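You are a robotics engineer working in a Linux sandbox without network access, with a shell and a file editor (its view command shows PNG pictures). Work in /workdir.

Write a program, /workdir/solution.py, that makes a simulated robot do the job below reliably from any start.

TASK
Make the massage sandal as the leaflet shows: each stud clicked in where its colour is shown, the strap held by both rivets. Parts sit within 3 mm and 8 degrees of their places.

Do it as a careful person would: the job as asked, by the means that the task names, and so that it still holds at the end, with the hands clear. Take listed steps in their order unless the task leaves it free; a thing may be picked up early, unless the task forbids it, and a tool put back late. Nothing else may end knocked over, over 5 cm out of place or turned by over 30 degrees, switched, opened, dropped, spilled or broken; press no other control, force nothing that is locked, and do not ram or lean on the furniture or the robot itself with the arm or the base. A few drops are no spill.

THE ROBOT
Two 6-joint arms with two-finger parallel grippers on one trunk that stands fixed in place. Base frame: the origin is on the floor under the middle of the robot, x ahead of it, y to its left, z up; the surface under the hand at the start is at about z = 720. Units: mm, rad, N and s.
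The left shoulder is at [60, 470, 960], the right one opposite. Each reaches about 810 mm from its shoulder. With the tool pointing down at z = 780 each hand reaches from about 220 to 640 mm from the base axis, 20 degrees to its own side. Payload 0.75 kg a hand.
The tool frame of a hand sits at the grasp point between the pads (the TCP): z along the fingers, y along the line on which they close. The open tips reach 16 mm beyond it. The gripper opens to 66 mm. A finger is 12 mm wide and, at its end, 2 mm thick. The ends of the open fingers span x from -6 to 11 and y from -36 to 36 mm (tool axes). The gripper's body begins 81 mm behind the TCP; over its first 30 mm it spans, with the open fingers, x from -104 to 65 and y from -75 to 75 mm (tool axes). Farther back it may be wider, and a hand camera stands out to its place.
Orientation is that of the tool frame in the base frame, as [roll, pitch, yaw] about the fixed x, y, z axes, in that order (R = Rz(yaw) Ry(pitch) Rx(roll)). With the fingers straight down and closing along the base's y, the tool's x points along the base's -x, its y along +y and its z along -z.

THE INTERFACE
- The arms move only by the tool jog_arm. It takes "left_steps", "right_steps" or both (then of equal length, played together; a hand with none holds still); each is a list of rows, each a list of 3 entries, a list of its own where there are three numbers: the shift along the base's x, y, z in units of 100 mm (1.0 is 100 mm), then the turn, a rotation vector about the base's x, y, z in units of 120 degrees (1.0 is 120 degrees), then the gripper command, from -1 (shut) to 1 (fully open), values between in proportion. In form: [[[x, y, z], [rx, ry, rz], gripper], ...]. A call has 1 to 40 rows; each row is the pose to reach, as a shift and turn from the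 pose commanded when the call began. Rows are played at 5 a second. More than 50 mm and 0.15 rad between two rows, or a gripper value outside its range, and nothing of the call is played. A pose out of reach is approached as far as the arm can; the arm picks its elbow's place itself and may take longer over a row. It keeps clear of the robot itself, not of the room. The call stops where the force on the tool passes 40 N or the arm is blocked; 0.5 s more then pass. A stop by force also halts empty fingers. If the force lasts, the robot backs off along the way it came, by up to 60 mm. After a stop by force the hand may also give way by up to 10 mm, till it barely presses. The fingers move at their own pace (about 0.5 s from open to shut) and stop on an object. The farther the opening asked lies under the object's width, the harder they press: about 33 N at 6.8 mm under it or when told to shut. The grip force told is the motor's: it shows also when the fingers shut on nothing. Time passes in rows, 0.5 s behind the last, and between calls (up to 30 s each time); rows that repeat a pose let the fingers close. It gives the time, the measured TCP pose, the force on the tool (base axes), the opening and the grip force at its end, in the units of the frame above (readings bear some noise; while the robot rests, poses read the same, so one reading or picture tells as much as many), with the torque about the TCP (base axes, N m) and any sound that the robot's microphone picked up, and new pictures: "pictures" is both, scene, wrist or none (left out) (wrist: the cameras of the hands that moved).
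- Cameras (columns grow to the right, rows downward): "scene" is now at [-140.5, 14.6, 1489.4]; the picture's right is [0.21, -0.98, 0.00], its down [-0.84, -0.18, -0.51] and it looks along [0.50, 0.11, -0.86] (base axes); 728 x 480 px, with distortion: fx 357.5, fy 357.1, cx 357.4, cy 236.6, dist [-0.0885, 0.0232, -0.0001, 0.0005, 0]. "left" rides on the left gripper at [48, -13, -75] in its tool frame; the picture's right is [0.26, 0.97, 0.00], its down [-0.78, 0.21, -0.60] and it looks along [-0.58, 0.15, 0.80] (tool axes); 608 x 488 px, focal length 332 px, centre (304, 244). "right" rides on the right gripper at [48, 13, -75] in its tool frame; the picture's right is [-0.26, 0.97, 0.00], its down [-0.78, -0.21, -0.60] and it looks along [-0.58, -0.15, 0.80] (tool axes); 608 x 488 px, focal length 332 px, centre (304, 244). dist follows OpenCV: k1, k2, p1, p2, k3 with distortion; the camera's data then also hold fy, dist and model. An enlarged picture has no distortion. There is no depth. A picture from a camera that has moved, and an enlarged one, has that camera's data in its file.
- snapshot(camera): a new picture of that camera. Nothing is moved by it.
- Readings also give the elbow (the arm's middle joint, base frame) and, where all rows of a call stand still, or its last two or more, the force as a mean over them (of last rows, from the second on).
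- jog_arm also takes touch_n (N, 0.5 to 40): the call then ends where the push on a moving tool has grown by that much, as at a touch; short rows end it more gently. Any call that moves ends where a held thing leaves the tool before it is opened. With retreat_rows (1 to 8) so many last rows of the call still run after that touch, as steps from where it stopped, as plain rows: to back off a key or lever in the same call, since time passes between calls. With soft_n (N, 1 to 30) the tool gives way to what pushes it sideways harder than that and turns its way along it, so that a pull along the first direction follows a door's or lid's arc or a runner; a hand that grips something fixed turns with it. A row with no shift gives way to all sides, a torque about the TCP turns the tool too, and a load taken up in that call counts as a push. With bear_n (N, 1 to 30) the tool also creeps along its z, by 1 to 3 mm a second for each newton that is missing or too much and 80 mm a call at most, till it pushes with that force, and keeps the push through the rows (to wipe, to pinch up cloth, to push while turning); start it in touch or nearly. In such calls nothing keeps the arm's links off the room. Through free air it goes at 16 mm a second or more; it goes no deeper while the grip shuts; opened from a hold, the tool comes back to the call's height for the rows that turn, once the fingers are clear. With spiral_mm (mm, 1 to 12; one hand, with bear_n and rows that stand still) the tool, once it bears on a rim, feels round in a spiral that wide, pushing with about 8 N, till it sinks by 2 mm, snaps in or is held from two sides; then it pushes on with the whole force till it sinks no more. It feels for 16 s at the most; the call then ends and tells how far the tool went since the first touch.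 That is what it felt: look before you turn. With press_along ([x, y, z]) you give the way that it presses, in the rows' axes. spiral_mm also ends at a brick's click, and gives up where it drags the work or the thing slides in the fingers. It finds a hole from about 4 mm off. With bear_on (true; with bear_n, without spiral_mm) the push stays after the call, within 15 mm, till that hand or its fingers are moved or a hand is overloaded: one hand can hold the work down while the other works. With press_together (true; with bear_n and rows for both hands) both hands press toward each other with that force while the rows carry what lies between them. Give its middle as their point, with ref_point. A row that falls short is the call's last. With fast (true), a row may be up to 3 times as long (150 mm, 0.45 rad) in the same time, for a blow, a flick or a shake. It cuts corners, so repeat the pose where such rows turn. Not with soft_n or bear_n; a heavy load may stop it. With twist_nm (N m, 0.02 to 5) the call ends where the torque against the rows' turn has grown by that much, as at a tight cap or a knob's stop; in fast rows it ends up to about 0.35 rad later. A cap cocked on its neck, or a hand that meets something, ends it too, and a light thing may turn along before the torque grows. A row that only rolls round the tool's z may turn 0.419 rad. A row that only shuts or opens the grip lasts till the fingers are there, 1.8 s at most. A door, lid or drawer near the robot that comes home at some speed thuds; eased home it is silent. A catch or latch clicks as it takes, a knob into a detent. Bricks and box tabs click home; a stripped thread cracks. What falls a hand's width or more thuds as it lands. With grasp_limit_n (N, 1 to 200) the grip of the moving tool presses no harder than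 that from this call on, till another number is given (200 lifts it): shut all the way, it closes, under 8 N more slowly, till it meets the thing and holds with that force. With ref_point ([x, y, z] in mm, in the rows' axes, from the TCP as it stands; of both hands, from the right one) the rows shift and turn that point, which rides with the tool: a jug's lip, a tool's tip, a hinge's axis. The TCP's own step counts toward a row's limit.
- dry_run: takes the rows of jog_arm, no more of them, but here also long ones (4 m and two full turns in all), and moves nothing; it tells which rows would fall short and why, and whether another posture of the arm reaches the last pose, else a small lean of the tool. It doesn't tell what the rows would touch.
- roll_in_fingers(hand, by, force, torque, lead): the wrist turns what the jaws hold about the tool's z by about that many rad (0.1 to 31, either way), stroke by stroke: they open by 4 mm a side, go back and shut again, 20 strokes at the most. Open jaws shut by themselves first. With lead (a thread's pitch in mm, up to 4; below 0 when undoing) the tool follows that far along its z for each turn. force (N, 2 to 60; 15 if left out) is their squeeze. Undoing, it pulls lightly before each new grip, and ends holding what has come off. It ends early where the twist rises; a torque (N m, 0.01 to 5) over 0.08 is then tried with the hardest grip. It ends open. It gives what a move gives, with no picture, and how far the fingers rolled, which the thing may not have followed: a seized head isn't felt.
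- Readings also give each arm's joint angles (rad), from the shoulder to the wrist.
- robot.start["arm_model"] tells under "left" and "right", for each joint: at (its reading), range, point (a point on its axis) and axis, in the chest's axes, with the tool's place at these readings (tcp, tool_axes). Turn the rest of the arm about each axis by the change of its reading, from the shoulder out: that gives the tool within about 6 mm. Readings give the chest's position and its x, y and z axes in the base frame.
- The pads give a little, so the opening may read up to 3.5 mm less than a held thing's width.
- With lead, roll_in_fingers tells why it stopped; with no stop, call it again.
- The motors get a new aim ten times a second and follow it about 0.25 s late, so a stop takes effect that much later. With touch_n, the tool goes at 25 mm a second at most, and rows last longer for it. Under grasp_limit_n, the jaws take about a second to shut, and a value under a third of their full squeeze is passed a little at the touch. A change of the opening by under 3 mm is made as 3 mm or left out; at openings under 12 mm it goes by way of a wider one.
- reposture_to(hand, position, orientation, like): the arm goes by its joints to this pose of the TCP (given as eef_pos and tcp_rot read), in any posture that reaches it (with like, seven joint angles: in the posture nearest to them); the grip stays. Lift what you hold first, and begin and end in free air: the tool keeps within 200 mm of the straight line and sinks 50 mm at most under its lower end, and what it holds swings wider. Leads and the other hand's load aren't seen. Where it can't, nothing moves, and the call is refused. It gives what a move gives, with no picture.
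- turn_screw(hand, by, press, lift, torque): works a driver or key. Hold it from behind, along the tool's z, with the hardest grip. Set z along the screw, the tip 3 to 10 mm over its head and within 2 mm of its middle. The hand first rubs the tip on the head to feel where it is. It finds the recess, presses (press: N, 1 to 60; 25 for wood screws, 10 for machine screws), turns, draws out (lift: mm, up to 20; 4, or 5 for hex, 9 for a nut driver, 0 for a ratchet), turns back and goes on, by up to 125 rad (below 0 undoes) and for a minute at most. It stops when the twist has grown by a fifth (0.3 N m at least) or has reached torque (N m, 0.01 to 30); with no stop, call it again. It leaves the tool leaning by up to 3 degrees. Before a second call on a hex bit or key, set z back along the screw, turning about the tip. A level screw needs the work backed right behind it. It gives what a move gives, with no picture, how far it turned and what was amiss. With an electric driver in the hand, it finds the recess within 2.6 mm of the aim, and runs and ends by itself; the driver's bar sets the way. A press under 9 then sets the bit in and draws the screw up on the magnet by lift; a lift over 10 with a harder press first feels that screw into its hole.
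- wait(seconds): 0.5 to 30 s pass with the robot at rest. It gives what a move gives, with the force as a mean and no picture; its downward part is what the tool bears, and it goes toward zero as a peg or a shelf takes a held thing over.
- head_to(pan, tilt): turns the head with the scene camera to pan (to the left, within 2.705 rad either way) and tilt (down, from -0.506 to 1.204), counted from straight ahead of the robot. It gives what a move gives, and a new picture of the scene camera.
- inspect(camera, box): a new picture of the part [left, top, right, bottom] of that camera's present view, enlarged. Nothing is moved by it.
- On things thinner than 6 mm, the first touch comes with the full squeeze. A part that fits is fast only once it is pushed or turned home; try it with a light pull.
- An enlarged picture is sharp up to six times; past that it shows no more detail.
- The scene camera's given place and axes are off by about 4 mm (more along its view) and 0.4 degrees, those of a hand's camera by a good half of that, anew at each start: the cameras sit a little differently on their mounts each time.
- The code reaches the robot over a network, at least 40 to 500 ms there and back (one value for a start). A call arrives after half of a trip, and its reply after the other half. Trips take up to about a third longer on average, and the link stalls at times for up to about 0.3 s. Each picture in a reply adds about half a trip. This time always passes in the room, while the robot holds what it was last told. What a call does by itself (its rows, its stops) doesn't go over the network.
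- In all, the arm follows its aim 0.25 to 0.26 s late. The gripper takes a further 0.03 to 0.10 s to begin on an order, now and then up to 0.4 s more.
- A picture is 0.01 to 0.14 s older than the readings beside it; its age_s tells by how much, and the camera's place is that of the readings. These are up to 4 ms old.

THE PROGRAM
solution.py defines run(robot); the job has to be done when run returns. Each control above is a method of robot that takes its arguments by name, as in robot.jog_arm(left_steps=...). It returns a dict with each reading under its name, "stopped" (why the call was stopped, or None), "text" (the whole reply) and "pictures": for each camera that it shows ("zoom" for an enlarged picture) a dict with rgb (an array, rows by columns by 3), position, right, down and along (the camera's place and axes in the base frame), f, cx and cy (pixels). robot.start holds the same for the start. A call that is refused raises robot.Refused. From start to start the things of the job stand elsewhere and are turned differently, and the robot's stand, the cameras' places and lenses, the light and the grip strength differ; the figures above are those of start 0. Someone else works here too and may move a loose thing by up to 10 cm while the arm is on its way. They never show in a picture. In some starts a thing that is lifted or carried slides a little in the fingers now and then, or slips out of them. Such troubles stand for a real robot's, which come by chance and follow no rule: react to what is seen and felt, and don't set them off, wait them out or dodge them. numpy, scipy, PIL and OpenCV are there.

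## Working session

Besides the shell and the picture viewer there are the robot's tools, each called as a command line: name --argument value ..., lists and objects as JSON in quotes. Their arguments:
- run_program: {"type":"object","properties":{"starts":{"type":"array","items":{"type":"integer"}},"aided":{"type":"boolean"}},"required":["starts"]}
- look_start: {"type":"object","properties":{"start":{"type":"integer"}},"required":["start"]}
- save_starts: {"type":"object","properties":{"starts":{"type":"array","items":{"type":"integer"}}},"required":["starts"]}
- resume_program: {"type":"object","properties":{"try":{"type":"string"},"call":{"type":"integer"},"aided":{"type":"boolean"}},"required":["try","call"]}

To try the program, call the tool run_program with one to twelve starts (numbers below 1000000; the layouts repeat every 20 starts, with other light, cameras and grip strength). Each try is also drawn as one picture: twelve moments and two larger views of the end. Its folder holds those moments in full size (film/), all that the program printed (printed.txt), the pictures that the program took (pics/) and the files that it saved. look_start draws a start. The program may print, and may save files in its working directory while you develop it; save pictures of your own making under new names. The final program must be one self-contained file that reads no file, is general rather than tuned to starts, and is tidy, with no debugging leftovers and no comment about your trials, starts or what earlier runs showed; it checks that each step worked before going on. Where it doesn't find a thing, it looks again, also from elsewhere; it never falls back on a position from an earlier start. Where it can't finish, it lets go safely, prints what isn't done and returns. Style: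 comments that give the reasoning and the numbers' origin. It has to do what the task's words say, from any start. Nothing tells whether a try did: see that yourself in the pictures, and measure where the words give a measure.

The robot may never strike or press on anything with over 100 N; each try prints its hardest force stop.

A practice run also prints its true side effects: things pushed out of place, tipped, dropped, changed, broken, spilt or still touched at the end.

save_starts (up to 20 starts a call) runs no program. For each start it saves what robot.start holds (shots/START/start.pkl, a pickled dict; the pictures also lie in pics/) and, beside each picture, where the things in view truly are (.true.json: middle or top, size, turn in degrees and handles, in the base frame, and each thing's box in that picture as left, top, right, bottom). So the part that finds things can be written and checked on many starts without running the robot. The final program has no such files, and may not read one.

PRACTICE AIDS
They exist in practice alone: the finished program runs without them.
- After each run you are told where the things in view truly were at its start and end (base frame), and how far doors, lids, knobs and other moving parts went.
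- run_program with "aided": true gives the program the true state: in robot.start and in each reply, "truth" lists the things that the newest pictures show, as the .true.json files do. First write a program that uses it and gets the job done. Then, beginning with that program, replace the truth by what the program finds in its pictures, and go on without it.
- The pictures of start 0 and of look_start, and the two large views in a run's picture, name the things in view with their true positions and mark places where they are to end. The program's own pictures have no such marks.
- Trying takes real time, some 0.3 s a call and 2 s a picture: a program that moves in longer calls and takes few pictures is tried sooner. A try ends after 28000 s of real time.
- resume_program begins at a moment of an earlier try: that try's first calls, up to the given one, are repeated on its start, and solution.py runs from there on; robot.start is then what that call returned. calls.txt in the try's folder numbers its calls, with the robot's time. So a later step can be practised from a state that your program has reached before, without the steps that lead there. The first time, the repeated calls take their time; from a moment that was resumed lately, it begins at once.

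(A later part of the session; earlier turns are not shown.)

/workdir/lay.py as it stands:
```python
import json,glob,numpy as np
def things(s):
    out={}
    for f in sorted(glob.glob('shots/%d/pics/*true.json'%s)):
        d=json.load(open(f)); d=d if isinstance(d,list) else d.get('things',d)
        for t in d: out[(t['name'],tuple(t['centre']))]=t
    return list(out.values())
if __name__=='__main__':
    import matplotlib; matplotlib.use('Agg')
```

```bash
cd /workdir && cat src/f_skills.py
```

```text
# ---------------------------------------------------------------- skills
class Hands:
    """What the arms can do with the kit. A skill that does not work raises Failed."""

    def __init__(self, robot):
        self.link = Link(robot)
        self.arms = [Arm(self.link, name) for name in ('left', 'right')]
        self.world = World(self.link)
        self.failures = 0       # since the last step that worked
        self.silent = set()     # holes whose part was pressed on without a click
        self.picked = None      # the part that was picked last, as it lay

    def planner(self, *without, doubt=0):
        for arm in self.arms:
            arm.forget_correction()
        return Planner(self.world, self.arms, without, self.failures + doubt)

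    # -------------------------------------------------------- getting about
    def park(self, arm):
        """Beside its own shoulder a hand hides nothing from the scene camera or the other hand.

        With a load it waits low over the bench instead, so that nothing can slip to the floor."""
        if not arm.parked:
            place = (400.0, 620 * arm.side, 870) if arm.kind else (230.0, 640 * arm.side, 1000)
            goal = arm.inverse(np.array(place), lean(0.8 * arm.side, 0))
            arm.follow([goal] if self.world.sole is None else self.planner().route(arm, goal))
            arm.parked = True

    def travel(self, arm, position, axes, planner):
        for other in self.arms:
            if other is not arm:
                self.park(other)
        arm.forget_correction()
        arm.follow(planner.route(arm, arm.joints_for(position, axes)))
        log('    arrived', arm.name, arm.pose()[0] - position, np.degrees(turn_vector(arm.pose()[1] @ axes.T)))  #DEV
        if norm(arm.pose()[0] - position) > 10:
            arm.line(position, axes)

    def retreat(self, arm):
        """After a failure: lets go of what is not to be carried, and rises."""
        if not arm.parked:
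            if not arm.kind and arm.opening == 0:
                arm.let_go(4)
            if arm.pose()[0][2] < SOLE + 130:
                arm.rise(45)

    def set_down_here(self, arm):
        """The last resort for a load: at the waiting place the bench is bare."""
        self.park(arm)
        position, axes = arm.pose()
        arm.line(position + UP * (TABLE + 15 - (position + arm.bulk(arm.width) @ axes.T)[:, 2].min()))
        arm.bear(3, 4)
        arm.let_go(8)
        arm.rise(45)

    # -------------------------------------------------------- looking with a hand
    def blob_of(self, arm, part):
        """The patch in the hand's camera that is nearest to where a part should be."""
        point, width = part.middle, 110
        for _ in range(2):
            view = arm.look_at(point, width)
            blobs = find_blobs(view, part.kind, view.scale(point), arm.fingers())
            if not blobs:
                dump('noblob', view)  #DEV
                width = 170
                continue
            blob = min(blobs, key=lambda b: norm(b.middle - view.project(point)))
            if view.inside(blob.rim, 3).all():
                return blob
            point = view.origin + view.ray(blob.middle) * view.depth(point)
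        raise Failed('a %s part is not where it was' % part.kind)

    def examine(self, part):
        """Looks at a part from above to learn what it is and how it rests."""
        world, planner = self.world, self.planner(doubt=part.failures)
        cost, arm, position, axes = planner.viewpoint(part.middle, 100, [a for a in self.arms if not a.kind])
        if cost == np.inf:
            raise Failed('a %s part is out of reach' % part.kind)
        arm.opening = 40
        self.travel(arm, position, axes, planner)
        blob = self.blob_of(arm, part)
        # Seen from straight above, brass may be as bright as plastic; then size and shape decide.
        fits = [(*blob.identify(kind, resting_axes(), blob.view.depth(part.middle), 20), kind)
                for kind in SHAPES if TINTS[kind] == TINTS[part.kind]]
        flaw, centre, axis, part.kind = min(fits, key=lambda fit: fit[0] + 0.4 * (fit[3] != blob.kind(part.kind))
                                            + abs(fit[1][2] - part.middle[2]) / 50)
        log('    kinds', [(f[3], round(float(f[0]), 2)) for f in fits], blob.kind(part.kind))  #DEV
        dump('examine %s %.2f' % (part.kind, flaw), blob.view, part.shape.at(centre, axis))  #DEV
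        if flaw > 2.5:
            raise Failed('what looked like a %s part is none' % part.kind)
        if abs(axis[2]) > 0.95 or abs(axis[2]) < 0.2:
            axis = unit(axis * ((0, 0, 1) if abs(axis[2]) > 0.5 else (1, 1, 0)))
        level = world.level_under(part.middle, blob.on_wood())
        sunk = level > BOARD and axis[2] == -1
        part.rest(axis, level, part.shape.stem * sunk)
        log('examine', part.kind, flaw, part.centre, axis, level, 'seen-off', centre - part.centre, truth(self.link, part.kind, part.centre))  #DEV
        for k in world.open_holes(part.kind) if sunk else ():
            if norm((world.on_sole(HOLES[k]) - part.centre)[:2]) < 8 and (k in STUDS or world.strap_seated):
                world.parts.remove(part)
                world.filled.add(k)

    def sight_part(self, arm, part, first, touching=False):
        """Corrects the arm's pose by a part, and the part's heading by what is seen.

        Fingertips that touch what it lies on tell its distance better than its size does."""
        shape, centre, axis = part.shape, part.centre, part.axis
        if first:
            blob = self.blob_of(arm, part)
            view, centre = blob.view, blob.align(shape, axis, blob.view.depth(part.middle), 12)
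            centre, axis = blob.fit(shape, centre, axis, 4, 0.06)
        else:
            view = arm.look_at(part.middle, 55)
        (centre, axes), shown, good = trace([view], shape.pieces, (centre, axes_along(axis)), centre,
                                            np.r_[np.full(3, 4 if first else 1.5), 0.04, 0.04, 1e-3],
                                            arm.fingers(), (2.5, 1.5, 0.8, 0.4, 0.3))
        dump('part', view, arm.fingers())  #DEV
        log('    part', centre - part.centre, axes[:, 2], shown, good)  #DEV
        if shown.sum() < 30 and not first:      # the fingers hide it
            return
        if good.sum() < max(0.25 * shown.sum(), 15):
            raise Failed('the %s part does not look as it should' % part.kind)
        seen, true = centre - axes[:, 2] * 4, part.centre - part.axis * 4
        if touching: log('    TOUCH', part.kind, unit(seen - view.origin)[2], seen[2] - (lowest_tip(*arm.pose()) + true[2] - part.level), arm.read('force'))  #DEV
        if touching and unit(seen - view.origin)[2] < -0.6:
            seen = view.on_level(view.project(seen), lowest_tip(*arm.pose()) + true[2] - part.level)
        arm.correct(seen, true)
        if abs(part.axis[2]) < 0.95:
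            part.axis = rz(azimuth_of(axes[:, 2]) - azimuth_of(part.axis)) @ part.axis

    def sight_held(self, arm, view=None):
        """Finds how a part sits in the fingers. They centre it, but it may slide and swing."""
        shape, (centre, axes) = SHAPES[arm.kind], arm.held()
        view = view or arm.look_at(centre + axes[:, 2] * 2, 50)
        tool = arm.pose()[1]
        near = arm.fingers([-arm.side])
        fits = []
        for swing in (0, 0.25, -0.25, 0.5, -0.5):
            angle = hold_angle(tool, axes[:, 2]) + swing
            middle = arm.place_of((arm.load[0] - arm.load[1][:, 2] * 5) * (1, 0, 1))
            start = tool @ ry(angle)
            fits.append(trace([view], shape.pieces, (middle + start[:, 2] * 5, start), middle,
                              (1.5, 0.3, 1.5, 0.025, 0.12, 1e-3), near, (2.5, 1.5, 0.8, 0.4, 0.3)))
            pose, shown, good = max(fits, key=lambda f: f[2].sum())
            if good.sum() > 0.6 * shown.sum():
                break
        # Its size tells its distance only to a millimetre or two, so that stays unless it has moved.
        old, new = centre + axes[:, 2] * shape.stem, pose[0] + pose[1][:, 2] * shape.stem
        kept = view.origin + (new - view.origin) * view.depth(old) / view.depth(new)
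        log('    depth free-kept', view.depth(new) - view.depth(old), 'moved', norm(kept - old), angle_between(axes[:, 2], pose[1][:, 2]))  #DEV
        if norm(kept - old) < 1.5 and angle_between(axes[:, 2], pose[1][:, 2]) < 0.12:
            pose = pose[0] + kept - new, pose[1]
        arm.set_held(pose)
        dump('held', view, near)  #DEV
        log('    held', arm.load[0], np.degrees(hold_angle(tool, pose[1][:, 2])), arm.load[1][1, 2], shown, good, len(fits))  #DEV
        if good.sum() < 0.25 * shown.sum():
            raise Failed('the %s part in the hand does not look as it should' % arm.kind)

    def sight_sole(self, arm, local, first, close=None):
        """Corrects the arm's pose by the holes and studs round a point of the sole."""
        world, point, view = self.world, self.world.on_sole(local), arm.look()
        marks, pieces = world.marks()
        hidden = arm.fingers() + [piece.at(*arm.held()) for piece in pieces_of(arm.kind)]
        pose, spread = world.sole, (1.5, 1.5, 1.5, 0.015, 0.015, 0.015)
        if first:
            spots = find_spots(view, 2 * int(7 * view.scale(point)) + 1, hidden)
            pose, seen = match_spots(view, spots, marks, pose, point, (8, 8, 8, 0.05, 0.05, 0.05))
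            log('    spots', len(spots), seen)  #DEV
            if len(seen) < 3:
                dump('nosole', view, dots=spots)  #DEV
                raise Failed('the sole is not where it was')
        pose, shown, good = trace([view] + [close] * bool(close), pieces, pose, pose[0] + pose[1] @ local, spread,
                                  hidden, (2, 1.2, 0.6, 0.4))
        dump('sole', view, hidden[:2])  #DEV
        log('    sole', pose[0] + pose[1] @ local - point, np.degrees(turn_vector(pose[1] @ world.sole[1].T)), shown.sum(), good.sum())  #DEV
        if shown.sum() < 70 and good.sum() < 30 and not first:      # the hand hides it
            return
        if good.sum() < max(0.4 * shown.sum(), 25):
            raise Failed('the sole does not look as it should')
        arm.correct(pose[0] + pose[1] @ local, point, world.sole[1] @ pose[1].T)

    def come_over_sole(self, arm, local, position, axes, planner):
        """Goes to hover over a pose of the tool, by way of a place that has a good view of the sole."""
        lookout, above = planner.lookout(arm, position, axes), planner.ground.hover(arm, position, axes, arm.width)
        self.travel(arm, lookout, axes, planner)
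        self.sight_sole(arm, local, True)
        if norm(lookout - above) > 10:
            arm.line(np.r_[above[:2], max(above[2], lookout[2])], axes)

    # -------------------------------------------------------- studs and rivets
    def grip(self, part, grasp, planner):
        """Comes down over a part, looking as it goes, and shuts the fingers on it."""
        arm, axes, point, planned = grasp.arm, grasp.axes, grasp.point, part.axis
        # A small head that lies flat slips from under tips that are 2 mm too high, so they feel for the board.
        touching = lowest_tip(part.centre - axes @ point, axes) < part.level + 1

        def aligned():
            return rz(azimuth_of(part.axis) - azimuth_of(planned)) @ axes

        def miss():
            return norm((part.centre - arm.place_of(point)) @ aligned() * (1, 0.5, 0.8))

        arm.opening = grasp.opening
        self.travel(arm, planner.ground.hover(arm, part.centre - axes @ point, axes, arm.opening), axes, planner)
        self.sight_part(arm, part, True)
        arm.bring(point, part.centre + UP * 14, aligned(), 3, pace=15)
        self.sight_part(arm, part, False)
        for attempt in range(3):
            arm.line(part.centre + UP * 7 - aligned() @ point, aligned(), pace=15)
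            for height in (3.5, 0):
                arm.ease(point, part.centre + UP * height)
            if touching:
                arm.bear(2, 1.2)
            self.sight_part(arm, part, False, touching)
            if miss() > 0.9 and not touching:
                arm.ease(point, part.centre)
            log('    grip miss', (part.centre - arm.place_of(point)) @ aligned())  #DEV
            if miss() < 1.4 + 0.8 * attempt:
                break
        else:
            raise Failed('the fingers do not get round a %s part' % part.kind)
        arm.set_held((part.centre, axes_along(part.axis)))
        arm.load[0][1] -= (arm.load[0] - arm.load[1][:, 2] * 4 - point + axes.T @ planned * 4)[1]      # the jaws centre it
        arm.set_opening(0)
        arm.width = arm.read('grip_width')
        state(arm, 'shut')  #DEV
        # The pads give, so the opening reads up to 3.5 mm less than the part is wide.
        if not -4 < arm.width - grasp.width < 1.5:
            raise Failed('the fingers missed a %s part' % part.kind)

    def pick(self, part, grasp):
        arm = grasp.arm
        try:
            self.grip(part, grasp, self.planner(part))
        finally:
            self.world.parts.remove(part)       # whatever came of it, it may have moved
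        arm.kind, arm.tries, self.picked = part.kind, 0, part
        arm.rise(45)
        if held_to_set_in(arm):
            self.sight_held(arm)

    def lay(self, arm, position, axes):
        """Lays the part in the hand down on the board."""
        self.travel(arm, position + UP * 45, axes, self.planner())
        arm.bring(np.zeros(3), position + UP * 8, axes, 3, pace=15)
        arm.bear(3, 2.4)
        state(arm, 'laid %.1f' % (arm.pose()[0] - position)[2])  #DEV
        arm.let_go(4)
        arm.rise(45)

    def set_in(self, arm, k, azimuth, slant):
        """Puts the part in the hand into hole k, leaning toward the azimuth, and presses it home."""
        world, shape, planner = self.world, SHAPES[arm.kind], self.planner()
        mouth, clicks = world.on_sole(world.seat(k)), self.link.clicks

        def tip():
            return arm.load[0] + arm.load[1][:, 2] * shape.stem

        def upright():
            axes = lean(azimuth, hold_angle(np.eye(3), arm.load[1][:, 2]))
            return turn_onto(axes @ arm.load[1][:, 2], lean(azimuth, slant)[:, 2]) @ axes

        def off():
            return norm((arm.place_of(tip()) - mouth)[:2])

        def depth():
            return mouth[2] - arm.place_of(tip())[2]

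        def sight(height):
            close = arm.look_at(mouth + UP * (height / 2 + 5), 50 + height)
            self.sight_held(arm, close)
            self.sight_sole(arm, world.seat(k), False, close)
            # What counts in the end is where this one hole shows.
            hidden = arm.fingers() + [piece.at(*arm.held()) for piece in shape.pieces]
            pose, _, good = trace([arm.carried(close)], [world.rim(k)], world.sole, mouth,
                                  (0.7, 0.7, 0.3, 1e-4, 1e-4, 1e-4), hidden, (0.8, 0.4))
            if good.sum() > 9:
                arm.correct(pose[0] + pose[1] @ world.seat(k), mouth)
            dump('close', close)  #DEV
            log('    tip', arm.place_of(tip()) - mouth, arm.held()[1][:, 2], 'hole', good, pose[0] - world.sole[0])  #DEV
            return arm.carried(close)

        self.come_over_sole(arm, world.seat(k), mouth - upright() @ tip(), upright(), planner)
        for attempt in range(5):
            arm.bring(tip(), mouth + UP * 13, upright(), 3, pace=15)
            sight(13)
            arm.line(mouth + UP * 7.5 - upright() @ tip(), upright(), pace=8)
            arm.ease(tip(), mouth + UP * 4)
            sight(4)
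            for height in (2, 1.5, 1):
                arm.ease(tip(), mouth + UP * height)
                if off() < 0.4:
                    break
            arm.ease(tip(), mouth - UP * 2)
            state(arm, 'stroke %.1f %s' % (depth(), np.round(arm.place_of(tip()) - mouth, 1)[:2]))  #DEV
            arm.bear(3, 1.6)
            state(arm, 'bear %.1f' % depth())  #DEV
            if depth() < 2.5:
                # A tip that rests beside the hole is level with it, which tells how far off along the view it is.
                view, seen = sight(0), arm.place_of(tip())
                slide = view.on_level(view.project(seen), mouth[2]) - seen
                if depth() < 1.2 and norm(slide) < 5:
                    arm.set_held((arm.held()[0] + slide, arm.held()[1]))
                log('    SLIDE', arm.kind, slide @ unit(seen - view.origin), 'off', off(), depth())  #DEV
                # The tip's chamfer finds the hole from 1.2 mm off. Dragged from farther, a part may swing.
                if off() > 1.2 + 0.7 * attempt:
                    continue
            if depth() < shape.stem - 3:
                arm.feel()
                state(arm, 'felt %.1f %s' % (depth(), np.round(arm.place_of(tip()) - mouth, 1)[:2]))  #DEV
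            if depth() > shape.stem - 3 or self.link.clicks > clicks:
                break
            dump('missed', arm.look_at(mouth, 50))  #DEV
        else:
            raise Failed('the %s part does not go into its hole' % arm.kind)
        kind, arm.kind = arm.kind, None         # from here on it stays in the sole
        world.filled.add(k)
        if self.link.clicks == clicks:
            arm.press(26)       # the head slides in the fingers at about 22 N, which reads as 26
        arm.let_go(3)
        arm.rise(45)
        if self.link.clicks > clicks:
            world.clicked.add(k)
        log('SET', kind, k, k in world.clicked, 'attempt', attempt, truth(self.link, kind, mouth))  #DEV

    def press_home(self, k):
        """Presses on the dome of a part that stands in hole k, with the fingers shut."""
        world, planner = self.world, self.planner(k)
        local = world.seat(k) + UP * (SHAPES[KINDS[k]].height + 1)
        top = world.on_sole(local)
        cost, arm, point, axes = planner.pressing(top)
        if cost == np.inf:
            raise Failed('a %s part cannot be pressed home' % KINDS[k])
        arm.opening = arm.width = 0
        self.come_over_sole(arm, local, top - axes @ point, axes, planner)
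        for height in (14, 3):
            arm.bring(point, top + UP * height, axes, height / 4, pace=15)
            self.sight_sole(arm, local, False, arm.look_at(top, 60))
        arm.bring(point, top + UP * 2, axes, 0.8, pace=8)
        clicks = self.link.clicks
        arm.bear(3, 1.2)
        state(arm, 'dome %.1f' % (arm.place_of(point) - top)[2])  #DEV
        # Push fits take up to 25 N; a call stops by itself at 40 N.
        if self.link.clicks == clicks:
            arm.press(36)
        arm.rise(45)
        if self.link.clicks > clicks:
            world.clicked.add(k)
            self.silent.discard(k)
        elif k in self.silent:      # pressed twice with all the force there is, so it may well be home
            world.clicked.add(k)
        else:       # whether it stands in its hole at all is left to the next look
            self.silent.add(k)
            world.filled.discard(k)
        log('PRESSED', k, k in world.clicked, k in self.silent, truth(self.link, KINDS[k], top))  #DEV
        if k not in world.clicked:
            raise Failed('a %s part did not click' % KINDS[k])

    def tow(self, k, grasp, pulls):
        """Draws the sole along by the stud in hole k, and looks after each pull how it has followed."""
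        world, arm = self.world, grasp.arm
        self.grip(world.seated_part(k), grasp, self.planner(k))
        heights, level, clicks, blind = world.heights(['sole']), arm.pose()[0][2], self.link.clicks, 0
        for _ in range(8):
            pulls = [pull for pull in pulls if abs(pull) > 4]
            if not pulls:
                break
            pull = pulls[0] * min(1, 70 / abs(pulls[0]))
            arm.line(np.r_[arm.pose()[0][:2] + (pull.real, pull.imag), level - 1], pace=8)
            state(arm, 'pulled %s' % np.round(pulls))  #DEV
            pin, yaw = np.r_[arm.held()[0][:2], SOLE], azimuth_of(world.sole[1][:, 0])
            for step in [complex(*(pin - world.on_sole(HOLES[k]))[:2]) / 4] * 4:
                yaw = trail(yaw, complex(*HOLES[k, :2]), step, np.mean(GYRATION))
            try:
                world.fit_sole(HOLES[k], pin, (yaw, yaw - 0.2, yaw + 0.2), 4, 2)
            except Failed:      # the arm hides the sole; its law has to do, but not twice
                world.sole, blind = (pin - rz(yaw) @ HOLES[k], rz(yaw)), blind + 1
            log('    towed', np.degrees([yaw, azimuth_of(world.sole[1][:, 0])]), blind)  #DEV
            guess = [pull for pull in [pulls[0] - pull] + pulls[1:] if abs(pull) > 4]
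            gain, pulls = plan_tow(world, self.arms, k, grasp, heights, guess or [0])
            if gain < 0.5 or blind > 1:
                break
        if arm.pose()[0][2] > level + 2:        # it has lifted this end of the sole
            arm.bear(2, 1.2)
        arm.let_go(4)
        if self.link.clicks < clicks:
            world.clicked.discard(k)
        arm.rise(45)

    # -------------------------------------------------------- the strap
    def sight_strap(self, arm, pose, first):
        """The strap's pose as the hand's camera sees it."""
        view = arm.look_at(pose[0] + pose[1] @ STRAP_MIDDLE, 190 if first else 140)
        spread = np.array((9, 9, 9, 0.08, 0.08, 0.1) if first else (3, 3, 3, 0.06, 0.04, 0.04))
        # The search settles in the wrong place now and then, so it begins from several poses.
        pivot = pose[0] + pose[1] @ (np.mean(BAND), 0, 25)
        poses = [shifted(pose, pivot, spread * x) for x in np.r_[np.zeros((1, 6)), np.eye(6)[2:4], -np.eye(6)[2:4]] * 0.6]
        if first:       # the scene camera may have taken front for back
            poses += [shifted(p, pivot, np.array([0, 0, 0, 0, 0, np.pi])) for p in poses]
        seen, score = max((match_stitches(view, p, spread, arm.fingers()) for p in poses), key=lambda m: m[1])
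        dump('strap %.0f' % score, view, arm.fingers())  #DEV
        log('    strap', score, seen[0] + seen[1] @ STRAP_MIDDLE - pose[0] - pose[1] @ STRAP_MIDDLE, np.degrees(turn_vector(pose[1].T @ seen[1])))  #DEV
        if score < 5:
            raise Failed('the strap is not where it was')
        return seen

    def sight_outline(self, arm, pose, first):
        """The same, more roughly, from a side where no stitches show."""
        view, seen = arm.look(), pose
        for reaches in ((9, 7, 5), (4, 3, 2), (2, 1))[not first:]:
            seen, shown, good = trace([view], STRAP, seen, seen[0] + seen[1] @ STRAP_MIDDLE, (5, 5, 5, 0.05, 0.05, 0.05),
                                      arm.fingers(), reaches)
        dump('outline', view, arm.fingers())  #DEV
        log('    outline', shown.sum(), good.sum(), seen[0] + seen[1] @ STRAP_MIDDLE - pose[0] - pose[1] @ STRAP_MIDDLE, np.degrees(turn_vector(pose[1].T @ seen[1])))  #DEV
        return seen if good.sum() > 0.25 * shown.sum() else pose

    def pick_strap(self, arm, hold):
        world, planner = self.world, self.planner('strap')
        sight = self.sight_strap if hold.width > 30 else self.sight_outline
        arm.opening = min(hold.width + 26, FULL_OPENING)
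        position, axes = tool_for(world.strap, hold.load)
        self.travel(arm, position - axes[:, 2] * 55, axes, planner)
        for distance in (22, 0, None):
            seen = sight(arm, world.strap, distance == 22)
            middle = world.strap[0] + world.strap[1] @ STRAP_MIDDLE
            arm.correct(seen[0] + seen[1] @ STRAP_MIDDLE, middle)
            flipped = seen[1][:, 0] @ world.strap[1][:, 0] < 0
            world.strap = middle - seen[1] @ STRAP_MIDDLE, seen[1]
            if flipped:
                raise Failed('the strap stands the other way round')
            position, axes = tool_for(world.strap, hold.load)
            if distance is not None:
                arm.bring(np.zeros(3), position - axes[:, 2] * distance, axes, 4 if distance else 2, pace=15)
        arm.set_held(world.strap)
        arm.set_opening(0)
        arm.width = arm.read('grip_width')
        state(arm, 'shut')  #DEV
        if abs(arm.width - hold.width) > 6:
            raise Failed('the fingers missed the strap')
        arm.kind, arm.tries = 'strap', 0
        arm.rise(25)
        arm.set_held(sight(arm, arm.held(), False))
        log('    load', arm.load[0] - hold.load[0], np.degrees(turn_vector(hold.load[1].T @ arm.load[1])))  #DEV
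        if hold.width > 30 and arm.load[0][2] > hold.load[0][2] + 7:
            self.release_strap(arm)
            raise Failed('the strap slid in the fingers')

    def put_strap(self, arm, pose):
        """Stands the strap on the table."""
        position, axes = tool_for(pose, arm.load)
        self.travel(arm, position + UP * 40, axes, self.planner('strap'))
        arm.bring(np.zeros(3), position + UP * 10, axes, 3, pace=15)
        self.release_strap(arm)

    def release_strap(self, arm):
        arm.bear(3, 2.4)
        state(arm, 'stood')  #DEV
        self.world.strap = arm.held()
        arm.let_go(8)
        arm.line(arm.place_of(-UP * 20), pace=15)       # else a finger could catch under the arch
        arm.rise(40)

    def seat_strap(self, arm):
        """Sets the strap's four pegs into their holes."""
        world, planner = self.world, self.planner('strap')
        middle = HOLES[PEGS].mean(0)

        def tips():
            position, axes = arm.held()
            return position + (HOLES[PEGS] - UP * PEG) @ axes.T - world.on_sole(HOLES[PEGS])

        def goal(height):
            """The middle between the pegs in the tool frame, its place at this height, and the tool's axes."""
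            return (arm.load[0] + arm.load[1] @ (middle - UP * PEG), world.on_sole(middle) + UP * height,
                    tool_for(world.sole, arm.load)[1])

        def sight():
            arm.set_held(self.sight_strap(arm, arm.held(), False))
            self.sight_sole(arm, middle, False)
            log('    tips', tips())  #DEV

        self.come_over_sole(arm, middle, *tool_for(world.sole, arm.load), planner)
        for _ in range(4):
            arm.bring(*goal(15), 3, pace=10)
            sight()
            arm.bring(*goal(9), 4, pace=10)
            arm.ease(*goal(5))
            sight()
            for height in (3, 2.3, 1.6):
                arm.ease(*goal(height))
                if norm(tips()[:, :2]).max() < 0.7:
                    break
            arm.ease(*goal(-2))
            state(arm, 'stroke %s' % np.round(tips()[:, 2], 1))  #DEV
            arm.bear(4, 1.6)
            state(arm, 'bear %s' % np.round(tips()[:, 2], 1))  #DEV
            if tips()[:, 2].mean() > -3:
                arm.feel()
                state(arm, 'felt %s' % np.round(tips()[:, 2], 1))  #DEV
            sight()
            if tips()[:, 2].max() < -2.5:
                break
        else:
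            raise Failed('the pegs of the strap do not go into their holes')
        arm.kind = None
        arm.press(18)
        arm.let_go(8)
        world.strap = world.sole
        arm.rise(50)
```

```bash
cd /workdir && cat src/g_main.py src/z_dev.py exp/full.py
```

```text
# ---------------------------------------------------------------- the job
# Thirteen parts, each laid down anew once or twice on the way, take about 40 steps.
MOST_STEPS, MOST_FAILURES = 90, 12
PANS = (0.0, 0.2, -0.2)


class Job(Hands):
    """Does the leaflet's steps in their order, and looks at the kit anew before each move."""

    def __init__(self, robot):
        super().__init__(robot)
        self.tows = 0

    def work(self):
        idle = 0
        for _ in range(MOST_STEPS):
            checkpoint(self)  #DEV
            if self.is_done() and self.attempt(self.look) and self.is_done():
                break
            clicked, worked = len(self.world.clicked), self.attempt(self.step)
            idle = 0 if len(self.world.clicked) > clicked else idle + 1
            # Steps that work and yet lead to no click for long go round in a circle.
            if worked and idle < 6:
                self.failures = 0
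                continue
            self.failures += 1
            for arm in self.arms:
                self.attempt(self.retreat, arm)
            if self.failures > MOST_FAILURES:
                break
        for arm in self.arms:
            if arm.kind and not self.attempt(self.put_down, arm):
                self.attempt(self.set_down_here, arm)
            self.attempt(self.park, arm)
        self.report()

    @staticmethod
    def attempt(action, *arguments):
        """Whether an action worked. A picture that shows nothing can also leave a fit without data."""
        try:
            action(*arguments)
        except (Failed, ValueError, IndexError, cv2.error) as failure:
            print('Did not work:', failure)
            log('FAILED', failure if isinstance(failure, Failed) else traceback.format_exc())  #DEV
            return False
        return True

    def is_done(self):
        return self.world.clicked == {*STUDS, *RIVETS}

    def report(self):
        world = self.world
        missing = collections.Counter(KINDS[k] for k in (*STUDS, *RIVETS) if k not in world.clicked)
        left = ['%d %s part(s) not clicked in' % (count, kind) for kind, count in missing.items()]
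        left += ['a %s part was pressed hard but did not click' % KINDS[k] for k in self.silent & world.clicked]
        left += ['the strap is not on the sole'] * (not world.strap_seated)
        print('Not done: ' + '; '.join(left) if left else 'Done: ten studs and both rivets have clicked in.')
        log('END', left)  #DEV

    def look(self):
        for arm in self.arms:
            self.park(arm)
            for _ in range(3):
                if arm.calibrated or arm.calibrate():
                    break
                # Its fingers may show better against another ground.
                arm.line(arm.pose()[0] + (40, -60 * arm.side, 0))
            arm.calibrated = True
            self.park(arm)
        # When things keep going wrong, the head looks from another side.
        self.world.aim_head(PANS[self.failures // 2 % 3])
        self.world.survey()

    def step(self):
        """Does the next thing to do."""
        world = self.world
        self.look()
        loaded = [arm for arm in self.arms if arm.kind]
        if loaded:
            self.use(loaded[0])
        elif self.strap_in_the_way() and within(world.on_sole(SOLE_EDGE), world.strap[0] + world.strap[1] @ STRAP_MIDDLE) > -20:
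            self.fetch_strap()
        elif world.filled - world.clicked:
            self.press_home(min(world.filled - world.clicked))
        elif world.clicked and self.tows < 5 and self.improve_sole():
            return
        elif not world.studs_in():
            self.fetch(('red', 'yellow', 'blue'))
        elif not world.strap_seated:
            self.fetch_strap()
        else:
            self.fetch(('brass',))

    def strap_in_the_way(self):
        """Whether it is loose on the board."""
        world = self.world
        return (world.strap is not None and not world.strap_seated
                and abs((world.strap[0] - world.board[0]) @ world.board[1][:, 1]) < BOARD_HALF[1])

    def fetch_strap(self):
        """Picks the strap: for the sole once the studs are in, and else to set it aside."""
        planner, strap, cost = self.planner('strap'), self.world.strap, np.inf
        if strap is None:
            raise Failed('the strap is not in sight')
        if self.world.studs_in():
            cost, arm, hold = planner.strap_grasp(strap, False)
        if cost == np.inf:
            cost, arm, hold = planner.strap_grasp(strap, True)
        if cost == np.inf:
            raise Failed('the strap is out of reach')
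        log('PICK STRAP', arm.name, cost, hold.load[1][2], hold.width)  #DEV
        self.pick_strap(arm, hold)
        self.use(arm)

    def best_tow(self, *without):
        """The gain of the best way to tow the sole, and its hole, grasp and pulls."""
        world, plans = self.world, []
        heights = world.heights(('sole', *without))
        for k in world.clicked & set(STUDS):
            grasps = list(self.planner(k, *without).grasps(world.seated_part(k), TILTS[3:8]))
            for arm in self.arms:
                grasp = cheapest(g for g in grasps if g.arm is arm)
                if grasp.cost < np.inf:
                    gain, pulls = plan_tow(world, self.arms, k, grasp, heights)
                    plans.append((gain - 0.3 * grasp.cost, k, grasp, pulls))
        log('tow?', without, [(round(float(p[0]), 1), p[2].arm.name, p[1]) for p in plans])  #DEV
        return max(plans, key=lambda p: p[0], default=(0,))

    def improve_sole(self):
        """Tows the sole to where both arms reach it well, if that gains enough."""
        world = self.world
        place, yaw = complex(*world.sole[0][:2]), azimuth_of(world.sole[1][:, 0])
        log('sole cost', sole_cost(world, self.arms, np.array([place]), np.array([yaw])))  #DEV
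        if world.strap_seated and not self.failures or sole_cost(world, self.arms, np.array([place]), np.array([yaw])) < 2:
            return False
        gain, *plan = self.best_tow()
        if self.strap_in_the_way() and not world.studs_in() and self.best_tow('strap')[0] > gain + 1.5:
            self.fetch_strap()
        elif gain > 1.5:
            self.tows += 1
            self.tow(*plan)
        else:
            return False
        return True

    def fetch(self, kinds):
        """Picks the part that is best taken next, and uses it."""
        world = self.world
        unknown = [part for part in world.parts if part.axis is None and part.failures < 2 + self.failures]
        for part in sorted(unknown, key=lambda part: part.middle[1]):
            try:
                self.examine(part)
            except Failed as failure:
                log('FAILED', failure)  #DEV
                part.failures += 1
        if world.filled - world.clicked:
            return
        options = []
        for part in world.parts:
            if part.kind in kinds and part.axis is not None and world.open_holes(part.kind):
                planner = self.planner(part)
                grasp = planner.direct(part)
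                if grasp.cost > 8 and (world.clicked or self.failures):
                    relay = planner.relay(part)
                    grasp = cheapest([grasp, relay._replace(cost=relay.cost + 3)])
                # A hand that leans far needs room, so such parts go in while the sole is empty.
                options.append((grasp.cost - 5 * (bool(world.clicked) and part.axis[2] > -0.9), part, grasp))
        log('options', [(o[1].kind[:2], round(float(o[0]), 1)) for o in options])  #DEV
        cost, part, grasp = cheapest(options, (np.inf, None, None))
        if (cost > 14 or self.failures > 2) and self.strap_in_the_way() and (world.clicked or cost == np.inf):
            return self.fetch_strap()
        if cost == np.inf:
            world.parts = []        # one may have been taken for something else, so all are examined anew
            raise Failed('no part that is still needed can be taken')
        log('PICK', grasp.arm.name, part.kind, part.centre, part.axis, 'tool', grasp.axes[:, 2], 'angle', np.degrees(hold_angle(grasp.axes, part.axis)), 'width', grasp.width, grasp.opening)  #DEV
        self.pick(part, grasp)
        self.use(grasp.arm)

    def use(self, arm):
        """Sets what the hand holds in its place, or else puts it down so that it can be taken better."""
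        world, planner = self.world, self.planner(arm.kind)
        arm.tries += 1
        if arm.tries < 4 and arm.kind == 'strap':
            if world.studs_in() and arm.width > 30 and planner.strap_cost(arm, world.sole, arm.load) < np.inf:
                return self.seat_strap(arm)
        elif arm.tries < 4 and held_to_set_in(arm) and (arm.kind != 'brass' or world.strap_seated):
            # A stem has play for 3 degrees in its hole, which helps at the edge of the arm's reach.
            for slant in (0, 0.06, -0.06):
                cost, k, azimuth = planner.setting(arm, arm.kind, hold_angle(np.eye(3), arm.load[1][:, 2]) + slant)
                log('USE', arm.kind, np.degrees(hold_angle(np.eye(3), arm.load[1][:, 2])), cost, k, azimuth)  #DEV
                if cost < np.inf:
                    return self.set_in(arm, k, azimuth, slant)
        self.put_down(arm)

    def put_down(self, arm):
        if arm.kind == 'strap':
            cost, pose = self.planner('strap').strap_aside(arm, arm.load)
        else:
            cost, *pose = self.planner().laying(arm, arm.kind, arm.load[0], arm.load[1][:, 2], arm.width + 10, self.picked)
        if cost == np.inf:
            raise Failed('there is no place for the %s' % arm.kind)
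        log('LAY', arm.kind, cost, pose[0], pose[1] @ arm.load[1][:, 2], pose[1][:, 2])  #DEV
        self.put_strap(arm, pose) if arm.kind == 'strap' else self.lay(arm, *pose)


def run(robot):
    Job(robot).work()


# ---- development only
import pickle, time, json, traceback
LOG = open('log.txt', 'w')
JLOG = open('joints.txt', 'w')
def fmt(x):
    if isinstance(x, np.ndarray): return np.round(x.astype(float), 1 if np.abs(x).max(initial=0) > 3 else 2).tolist()
    if isinstance(x, (float, np.floating)): return round(float(x), 2)
    return x
def log(*a): print(*[fmt(x) for x in a], file=LOG, flush=True)
COUNT = [0]
def dump(tag, view, hulls=(), dots=()):
    COUNT[0] += 1
    im = np.ascontiguousarray(view.rgb[..., ::-1].astype(np.uint8))
    for p in hulls:
        if view.depth(p).min() > 5: cv2.polylines(im, [np.int32(Hull(view, p).corners * 16)], True, (255, 255, 255), 1, cv2.LINE_AA, 4)
    for d in dots: cv2.circle(im, tuple(np.int32(np.array(d[:2]) * 16).tolist()), int(16 * (d[2] if len(d) > 2 else 1.5)), (255, 0, 255), 1, cv2.LINE_AA, 4)
    for es, gs in getattr(view, 'traced', {}).values():
        for e, g in zip(es, gs): cv2.circle(im, tuple(np.int32(e * 16).tolist()), 16, (0, 255, 0) if g else (0, 0, 255), -1, cv2.LINE_AA, 4)
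    cv2.putText(im, '%d %s' % (COUNT[0], tag), (4, 16), 0, .55, (0, 255, 255), 1, cv2.LINE_AA)
    cv2.imwrite('d%03d_%s.jpg' % (COUNT[0], tag.split()[0]), im); log('    d%d' % COUNT[0], tag)
def state(arm, tag):
    r = arm.link.last; P, R = arm.pose()
    txt = [l for l in r.get('text', '').split('\n') if l and not l.startswith(('left', 'right', 'chest', 'head', 't:', 'the right tool went', 'the left tool went', 'stops so far'))]
    log('  [%s]' % tag, r['t'], P, 'F', arm.read('force'), 'w', arm.read('grip_width'), (r.get('stopped') or '')[:90], ' | '.join(txt)[:120])
def truth(link, name, near):
    T = [t for t in link.last.get('truth', []) if name in t['name']]
    if T:
        t = min(T, key=lambda t: norm(np.array(t['centre']) - near)); return t['centre'], t['yaw'], t['tilt']
def freeze(x):
    if isinstance(x, (Link, Arm)) and freeze.depth > 0: return ('REF', getattr(x, 'name', 'link'))
    if isinstance(x, View): return ('OBJ', 'View', {k: v for k, v in x.__dict__.items() if k in ('f', 'centre', 'size', 'origin', 'axes')})
    if type(x).__module__ == Part.__module__ and hasattr(x, '__dict__'):
        freeze.depth += 1; d = {k: freeze(v) for k, v in x.__dict__.items()}; freeze.depth -= 1
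        return ('OBJ', type(x).__name__, d)
    return [freeze(v) for v in x] if isinstance(x, list) else x
freeze.depth = 0
def thaw(x, refs):
    if isinstance(x, tuple) and len(x) and isinstance(x[0], str) and x[0] == 'REF': return refs[x[1]]
    if isinstance(x, tuple) and len(x) and isinstance(x[0], str) and x[0] == 'OBJ':
        o = object.__new__(globals()[x[1]]); o.__dict__.update({k: thaw(v, refs) for k, v in x[2].items()}); return o
    return [thaw(v, refs) for v in x] if isinstance(x, list) else x
CALLS = [0]
def checkpoint(job):
    last = {k: v for k, v in job.link.last.items() if k not in ('pictures', 'truth')}
    pickle.dump((CALLS[0], last, job.link.clicks, freeze(job), [freeze(a) for a in job.arms]), open('ck%d.pkl' % CALLS[0], 'wb'))
    log('--- step at call', CALLS[0], 't', job.link.last['t'], 'cpu', time.process_time())
RESUME = None
def restored(robot):
    import base64
    CALLS[0], last, clicks, j, arms = pickle.loads(base64.b64decode(RESUME))
    robot.start = {**last, **robot.start}
    job = Job(robot); job.link.clicks = clicks
    refs = {'link': job.link, **{a.name: a for a in job.arms}}
    for a, f in zip(job.arms, arms): a.__dict__.update(thaw(f, refs).__dict__)
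    old = thaw(j, refs).__dict__; job.world.__dict__.update(old.pop('world').__dict__); job.__dict__.update(old)
    parts, job.world.parts = job.world.parts, []
    for p in parts:
        q = Part(p.kind, p.middle, p.ray, p.level); q.__dict__.update(p.__dict__); job.world.parts.append(q)
    return job

def run(robot):
    job = restored(robot) if RESUME else Job(robot)
    try: job.work()
    except Exception: log('CRASH', traceback.format_exc())
MOST_STEPS = 60
```

```bash
cd /workdir && cat lib.py t_plan.py t_a.py t_gap.py sm.py; ls runs/032_start21/ | head -20; ls runs/032_start21/pics | tail -20
```

```text
import glob, json
from PIL import Image
exec(''.join(open(f).read() for f in sorted(glob.glob('/workdir/src/[a-m]_*.py'))))
import os
os.makedirs('/tmp/o',exist_ok=True)
exec(open('/workdir/src/z_dev.py').read().replace("'log.txt'","'/tmp/o/log.txt'").replace("'joints.txt'","'/tmp/o/joints.txt'").replace("'d%03d_","'/tmp/o/d%03d_"))
def mkview(rgb,f,centre,origin,axes):
    return View(dict(rgb=rgb,f=f,cx=centre[0]+.5,cy=centre[1]+.5,position=origin,right=axes[:,0],down=axes[:,1],along=axes[:,2]))
def loadpic(f):
    d=json.load(open(f.replace('.png','.json'))); d['rgb']=np.array(Image.open(f).convert('RGB')); return d
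def load(f): return View(loadpic(f))
# offline: the plan alone, on true layouts
import sys
from lib import *
from lay import things
import lib
class R:
    class Refused(Exception): pass
class Sim(Job):
    def __init__(s, n, seed=0):
        r=R(); r.start=pickle.load(open('shots/%d/start.pkl'%n,'rb')); super().__init__(r); s.rng=np.random.default_rng(seed); s.ev=[]
        for a in s.arms: a.lens=View(r.start['pictures'][a.name],*a.reading())
        w=s.world; T=things(n)
        g=lambda k:[t for t in T if k in t['name']]
        b=g('work board')[0]; w.board=np.r_[b['centre'][:2],0],rz(np.radians(b['yaw']+90))
        t=g('sandal sole')[0]; A=rz(np.radians(t['yaw'])); w.sole=np.r_[t['centre'][:2],SOLE]+A@[2,-2,0],A
        t=g('sandal strap')[0]; A=rz(np.radians(t['yaw'])); w.strap=np.array(t['centre'])-A@[22.2,0,26],A
        for t in g('massage stud')+g('brass rivet'):
            kind=[k for k in SHAPES if k in t['name']][0]; sh=SHAPES[kind]; tl=np.radians(t['tilt'])
            ax=heading(np.radians(t['yaw']-90)+np.pi*s.rng.integers(2))*np.sin(tl)-UP*np.cos(tl)
            if t['tilt']<3: ax=-UP
            c=np.array(t['centre'])+ax*(sh.height-(sh.height+sh.stem)/2)
            p=Part(kind,c-ax*sh.height*.45,-UP,BOARD); p.centre,p.axis=c,ax; w.parts.append(p)
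    def look(s): pass
    def pick(s,part,g):
        arm=g.arm; s.world.parts.remove(part); arm.kind=part.kind; a=hold_angle(g.axes,part.axis); arm.load=g.point,g.axes.T@axes_along(part.axis); arm.width=g.width-1.5
        tag='' if g.opening-g.width>12 else '[%s r%d p%d]'%('stem' if g.width<6 else 'end' if abs(arm.load[1][1,2])>.9 else 'head',np.degrees(np.arcsin(g.axes[2,1])),g.opening-g.width)
        s.ev.append('%s%s%+d%s'%(arm.name[0].upper(),part.kind[:2],round(np.degrees(a)),tag))
    def lay(s,arm,position,axes):
        ax=unit(axes@arm.load[1][:,2]*(1,1,0)); c=position+axes@arm.load[0]
        s.world.parts.append(Part(arm.kind,c-ax*SHAPES[arm.kind].height*.45,-UP,BOARD).rest(ax,BOARD)); arm.kind=None; s.ev[-1]+='>lay'
    def set_in(s,arm,k,az,slant):
        a=hold_angle(np.eye(3),arm.load[1][:,2]); c=s.planner().ground.cost(arm,s.world.on_sole(s.world.seat(k))-lean(az,a)@hold_point(a),lean(az,a),2*SHAPES[arm.kind].radius+7)
        arm.kind=None; s.world.filled.add(k); s.world.clicked.add(k); s.ev[-1]+='>%d(%.0f)'%(k,c)
    def tow(s,k,grasp,pulls):
        w=s.world; lever=complex(*HOLES[k,:2]); pin=complex(*w.on_sole(HOLES[k])[:2]); yaw=azimuth_of(w.sole[1][:,0])
        for step in np.repeat(np.array(pulls)/10,10): yaw+=(np.conj(lever*np.exp(1j*yaw))*step).imag/(75**2+abs(lever)**2); pin+=step
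        c=pin-lever*np.exp(1j*yaw); w.sole=np.array([c.real,c.imag,SOLE]),rz(yaw); s.ev.append('TOW(%d,%d,%d|%.0f)'%(c.real,c.imag,np.degrees(yaw),sole_cost(w,s.arms,np.array([c]),np.array([yaw]))[0]))
    def pick_strap(s,arm,load): arm.kind='strap'; arm.load=load; s.ev.append(arm.name[0].upper()+'strap')
    def put_strap(s,arm,pose): arm.kind=None; s.world.strap=pose; s.ev[-1]+='>aside'
    def seat_strap(s,arm): arm.kind=None; s.world.strap=s.world.sole; s.world.strap_seated=True; s.ev[-1]+='>sole'
def go(n,seed=0):
    t=time.time(); s=Sim(n,seed); np_=len(s.world.parts); end='LIMIT'
    for _ in range(32):
        try:
            s.step()
            if s.is_done(): end='OK'; break
        except Failed as e: end='FAIL %s %s'%(e,[(p.kind,np.round(p.centre).tolist(),np.round(p.axis,1).tolist()) for p in s.world.parts]); break
    print(n,np_,' '.join(s.ev),end,'%.0fs'%(time.time()-t),flush=True); return s
if __name__=='__main__':
    for n in sys.argv[2:]: go(int(n),int(sys.argv[1]))
from t_gap import *
job=world_at('032_start20',567); w=job.world
p=[p for p in w.parts if p.kind=='yellow'][0]; print(p.centre,p.axis,w.on_board(RACKS[1]).min(0))
for dx in (0,-2,-4,-6):
    p.centre[0]+=dx; pl=job.planner(p); G=list(pl.cramped_grasps(p)); print(dx,len(list(pl.grasps(p))),len(G),[(round(g.cost,1),round(g.width,1),g.axes[:,2].round(1)) for g in sorted(G,key=lambda g:g.cost)[:3]],pl.relay(p).cost); p.centre[0]-=dx
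from lib import *
import sys
def world_at(run,call):
    class R:
        class Refused(Exception): pass
    r=R(); r.start=pickle.load(open('shots/0/start.pkl','rb'))
    import base64
    globals()['RESUME']=None
    import lib
    lib.RESUME=base64.b64encode(open('runs/%s/ck%d.pkl'%(run,call),'rb').read()); r.start={'arm_model':r.start['arm_model'],'chest position':r.start['chest position']}
    return lib.restored(r)
if __name__=='__main__':
    job=world_at('027_start22',215); w=job.world; arm=job.arms[0]
    g=Ground(w.heights(),0); c=np.array([380.5,-91.2,736.2]); az=np.arctan2(-.5,.86)
    print(w.sole[0],w.on_sole(SOLE_EDGE[14]))
    for t in (-35,-40,-44):
        axes=lean(az+np.pi,np.radians(t)); pos=c+UP*5.5-axes@hold_point(np.radians(50))
        pts=hand_points(1,26)[0]; P=pos+pts@axes.T; gap=g.gap(P,0)
        print(t,[(pts[i].round().tolist(),P[i].round().tolist(),round(gap[i],1)) for i in np.argsort(gap)[:4]])
    print(arm.offsets)
#!/usr/bin/env python3
"""one short line per step"""
import sys,glob,re
for d in sorted(glob.glob('runs/%s*'%sys.argv[1])):
    print('==',d); out=[]
    for l in open(d+'/log.txt'):
        l=l.rstrip()
        if m:=re.match(r'--- step at call (\d+)',l): out.append(['@'+m[1]])
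        elif m:=re.match(r'PICK STRAP (\w)',l): out[-1].append('strap '+m[1])
        elif m:=re.match(r'PICK (\w)\w+ (\w+) \[(.*?)\] \[(.*?)\].*angle (\S+) width (\S+)',l):
            c=eval(m[3]); out[-1].append('%s %s(%d,%d,%d) a%d%s'%(m[1],m[2][:2],*c,float(m[5]),'' if float(m[6]) in (12,13,16,20) else ' w'+m[6]))
        elif l.startswith('LAY'): out[-1].append('lay')
        elif m:=re.match(r'SET \w+ (\d+) (\w+) attempt (\d)',l): out[-1].append('SET%s%s%s'%(m[1],'' if m[2]=='True' else ' silent','' if m[3]=='0' else ' try'+m[3]))
        elif l.startswith('PRESSED'): out[-1].append(l[:60])
        elif '[felt' in l: out[-1].append('felt')
        elif '[pulled' in l: out[-1].append('tow') if not out[-1][-1].startswith('tow') else out[-1].__setitem__(-1,out[-1][-1]+'+')
        elif l.startswith(('FAILED','END','CRASH')) or 'Error' in l or 'SHORT' in l or 'thud' in l and 'HEARD' in l or 'STOPPED' in l and 'sank' not in l and 'snapped' not in l: out[-1].append(l.strip()[:70])
    s=[];last=None;n=0
    for o in out:
        if o[1:]==last and o[1:]: n+=1; continue
        if n: s.append('(x%d)'%(n+1)); n=0
        last=o[1:]; s.append(' '.join(o))
    print(' | '.join(s))
calls.txt
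ck0.pkl
ck100.pkl
ck109.pkl
ck117.pkl
ck126.pkl
ck134.pkl
ck143.pkl
ck151.pkl
ck160.pkl
ck168.pkl
ck177.pkl
ck185.pkl
ck72.pkl
ck91.pkl
d001_strap.jpg
d002_tile.jpg
d003_tile.jpg
d004_tile.jpg
d005_examine.jpg
207_zoom.json
207_zoom.png
208_scene.json
208_scene.png
209_zoom.json
209_zoom.png
210_zoom.json
210_zoom.png
211_zoom.json
211_zoom.png
212_zoom.json
212_zoom.png
213_zoom.json
213_zoom.png
214_zoom.json
214_zoom.png
215_zoom.json
215_zoom.png
216_zoom.json
216_zoom.png
```

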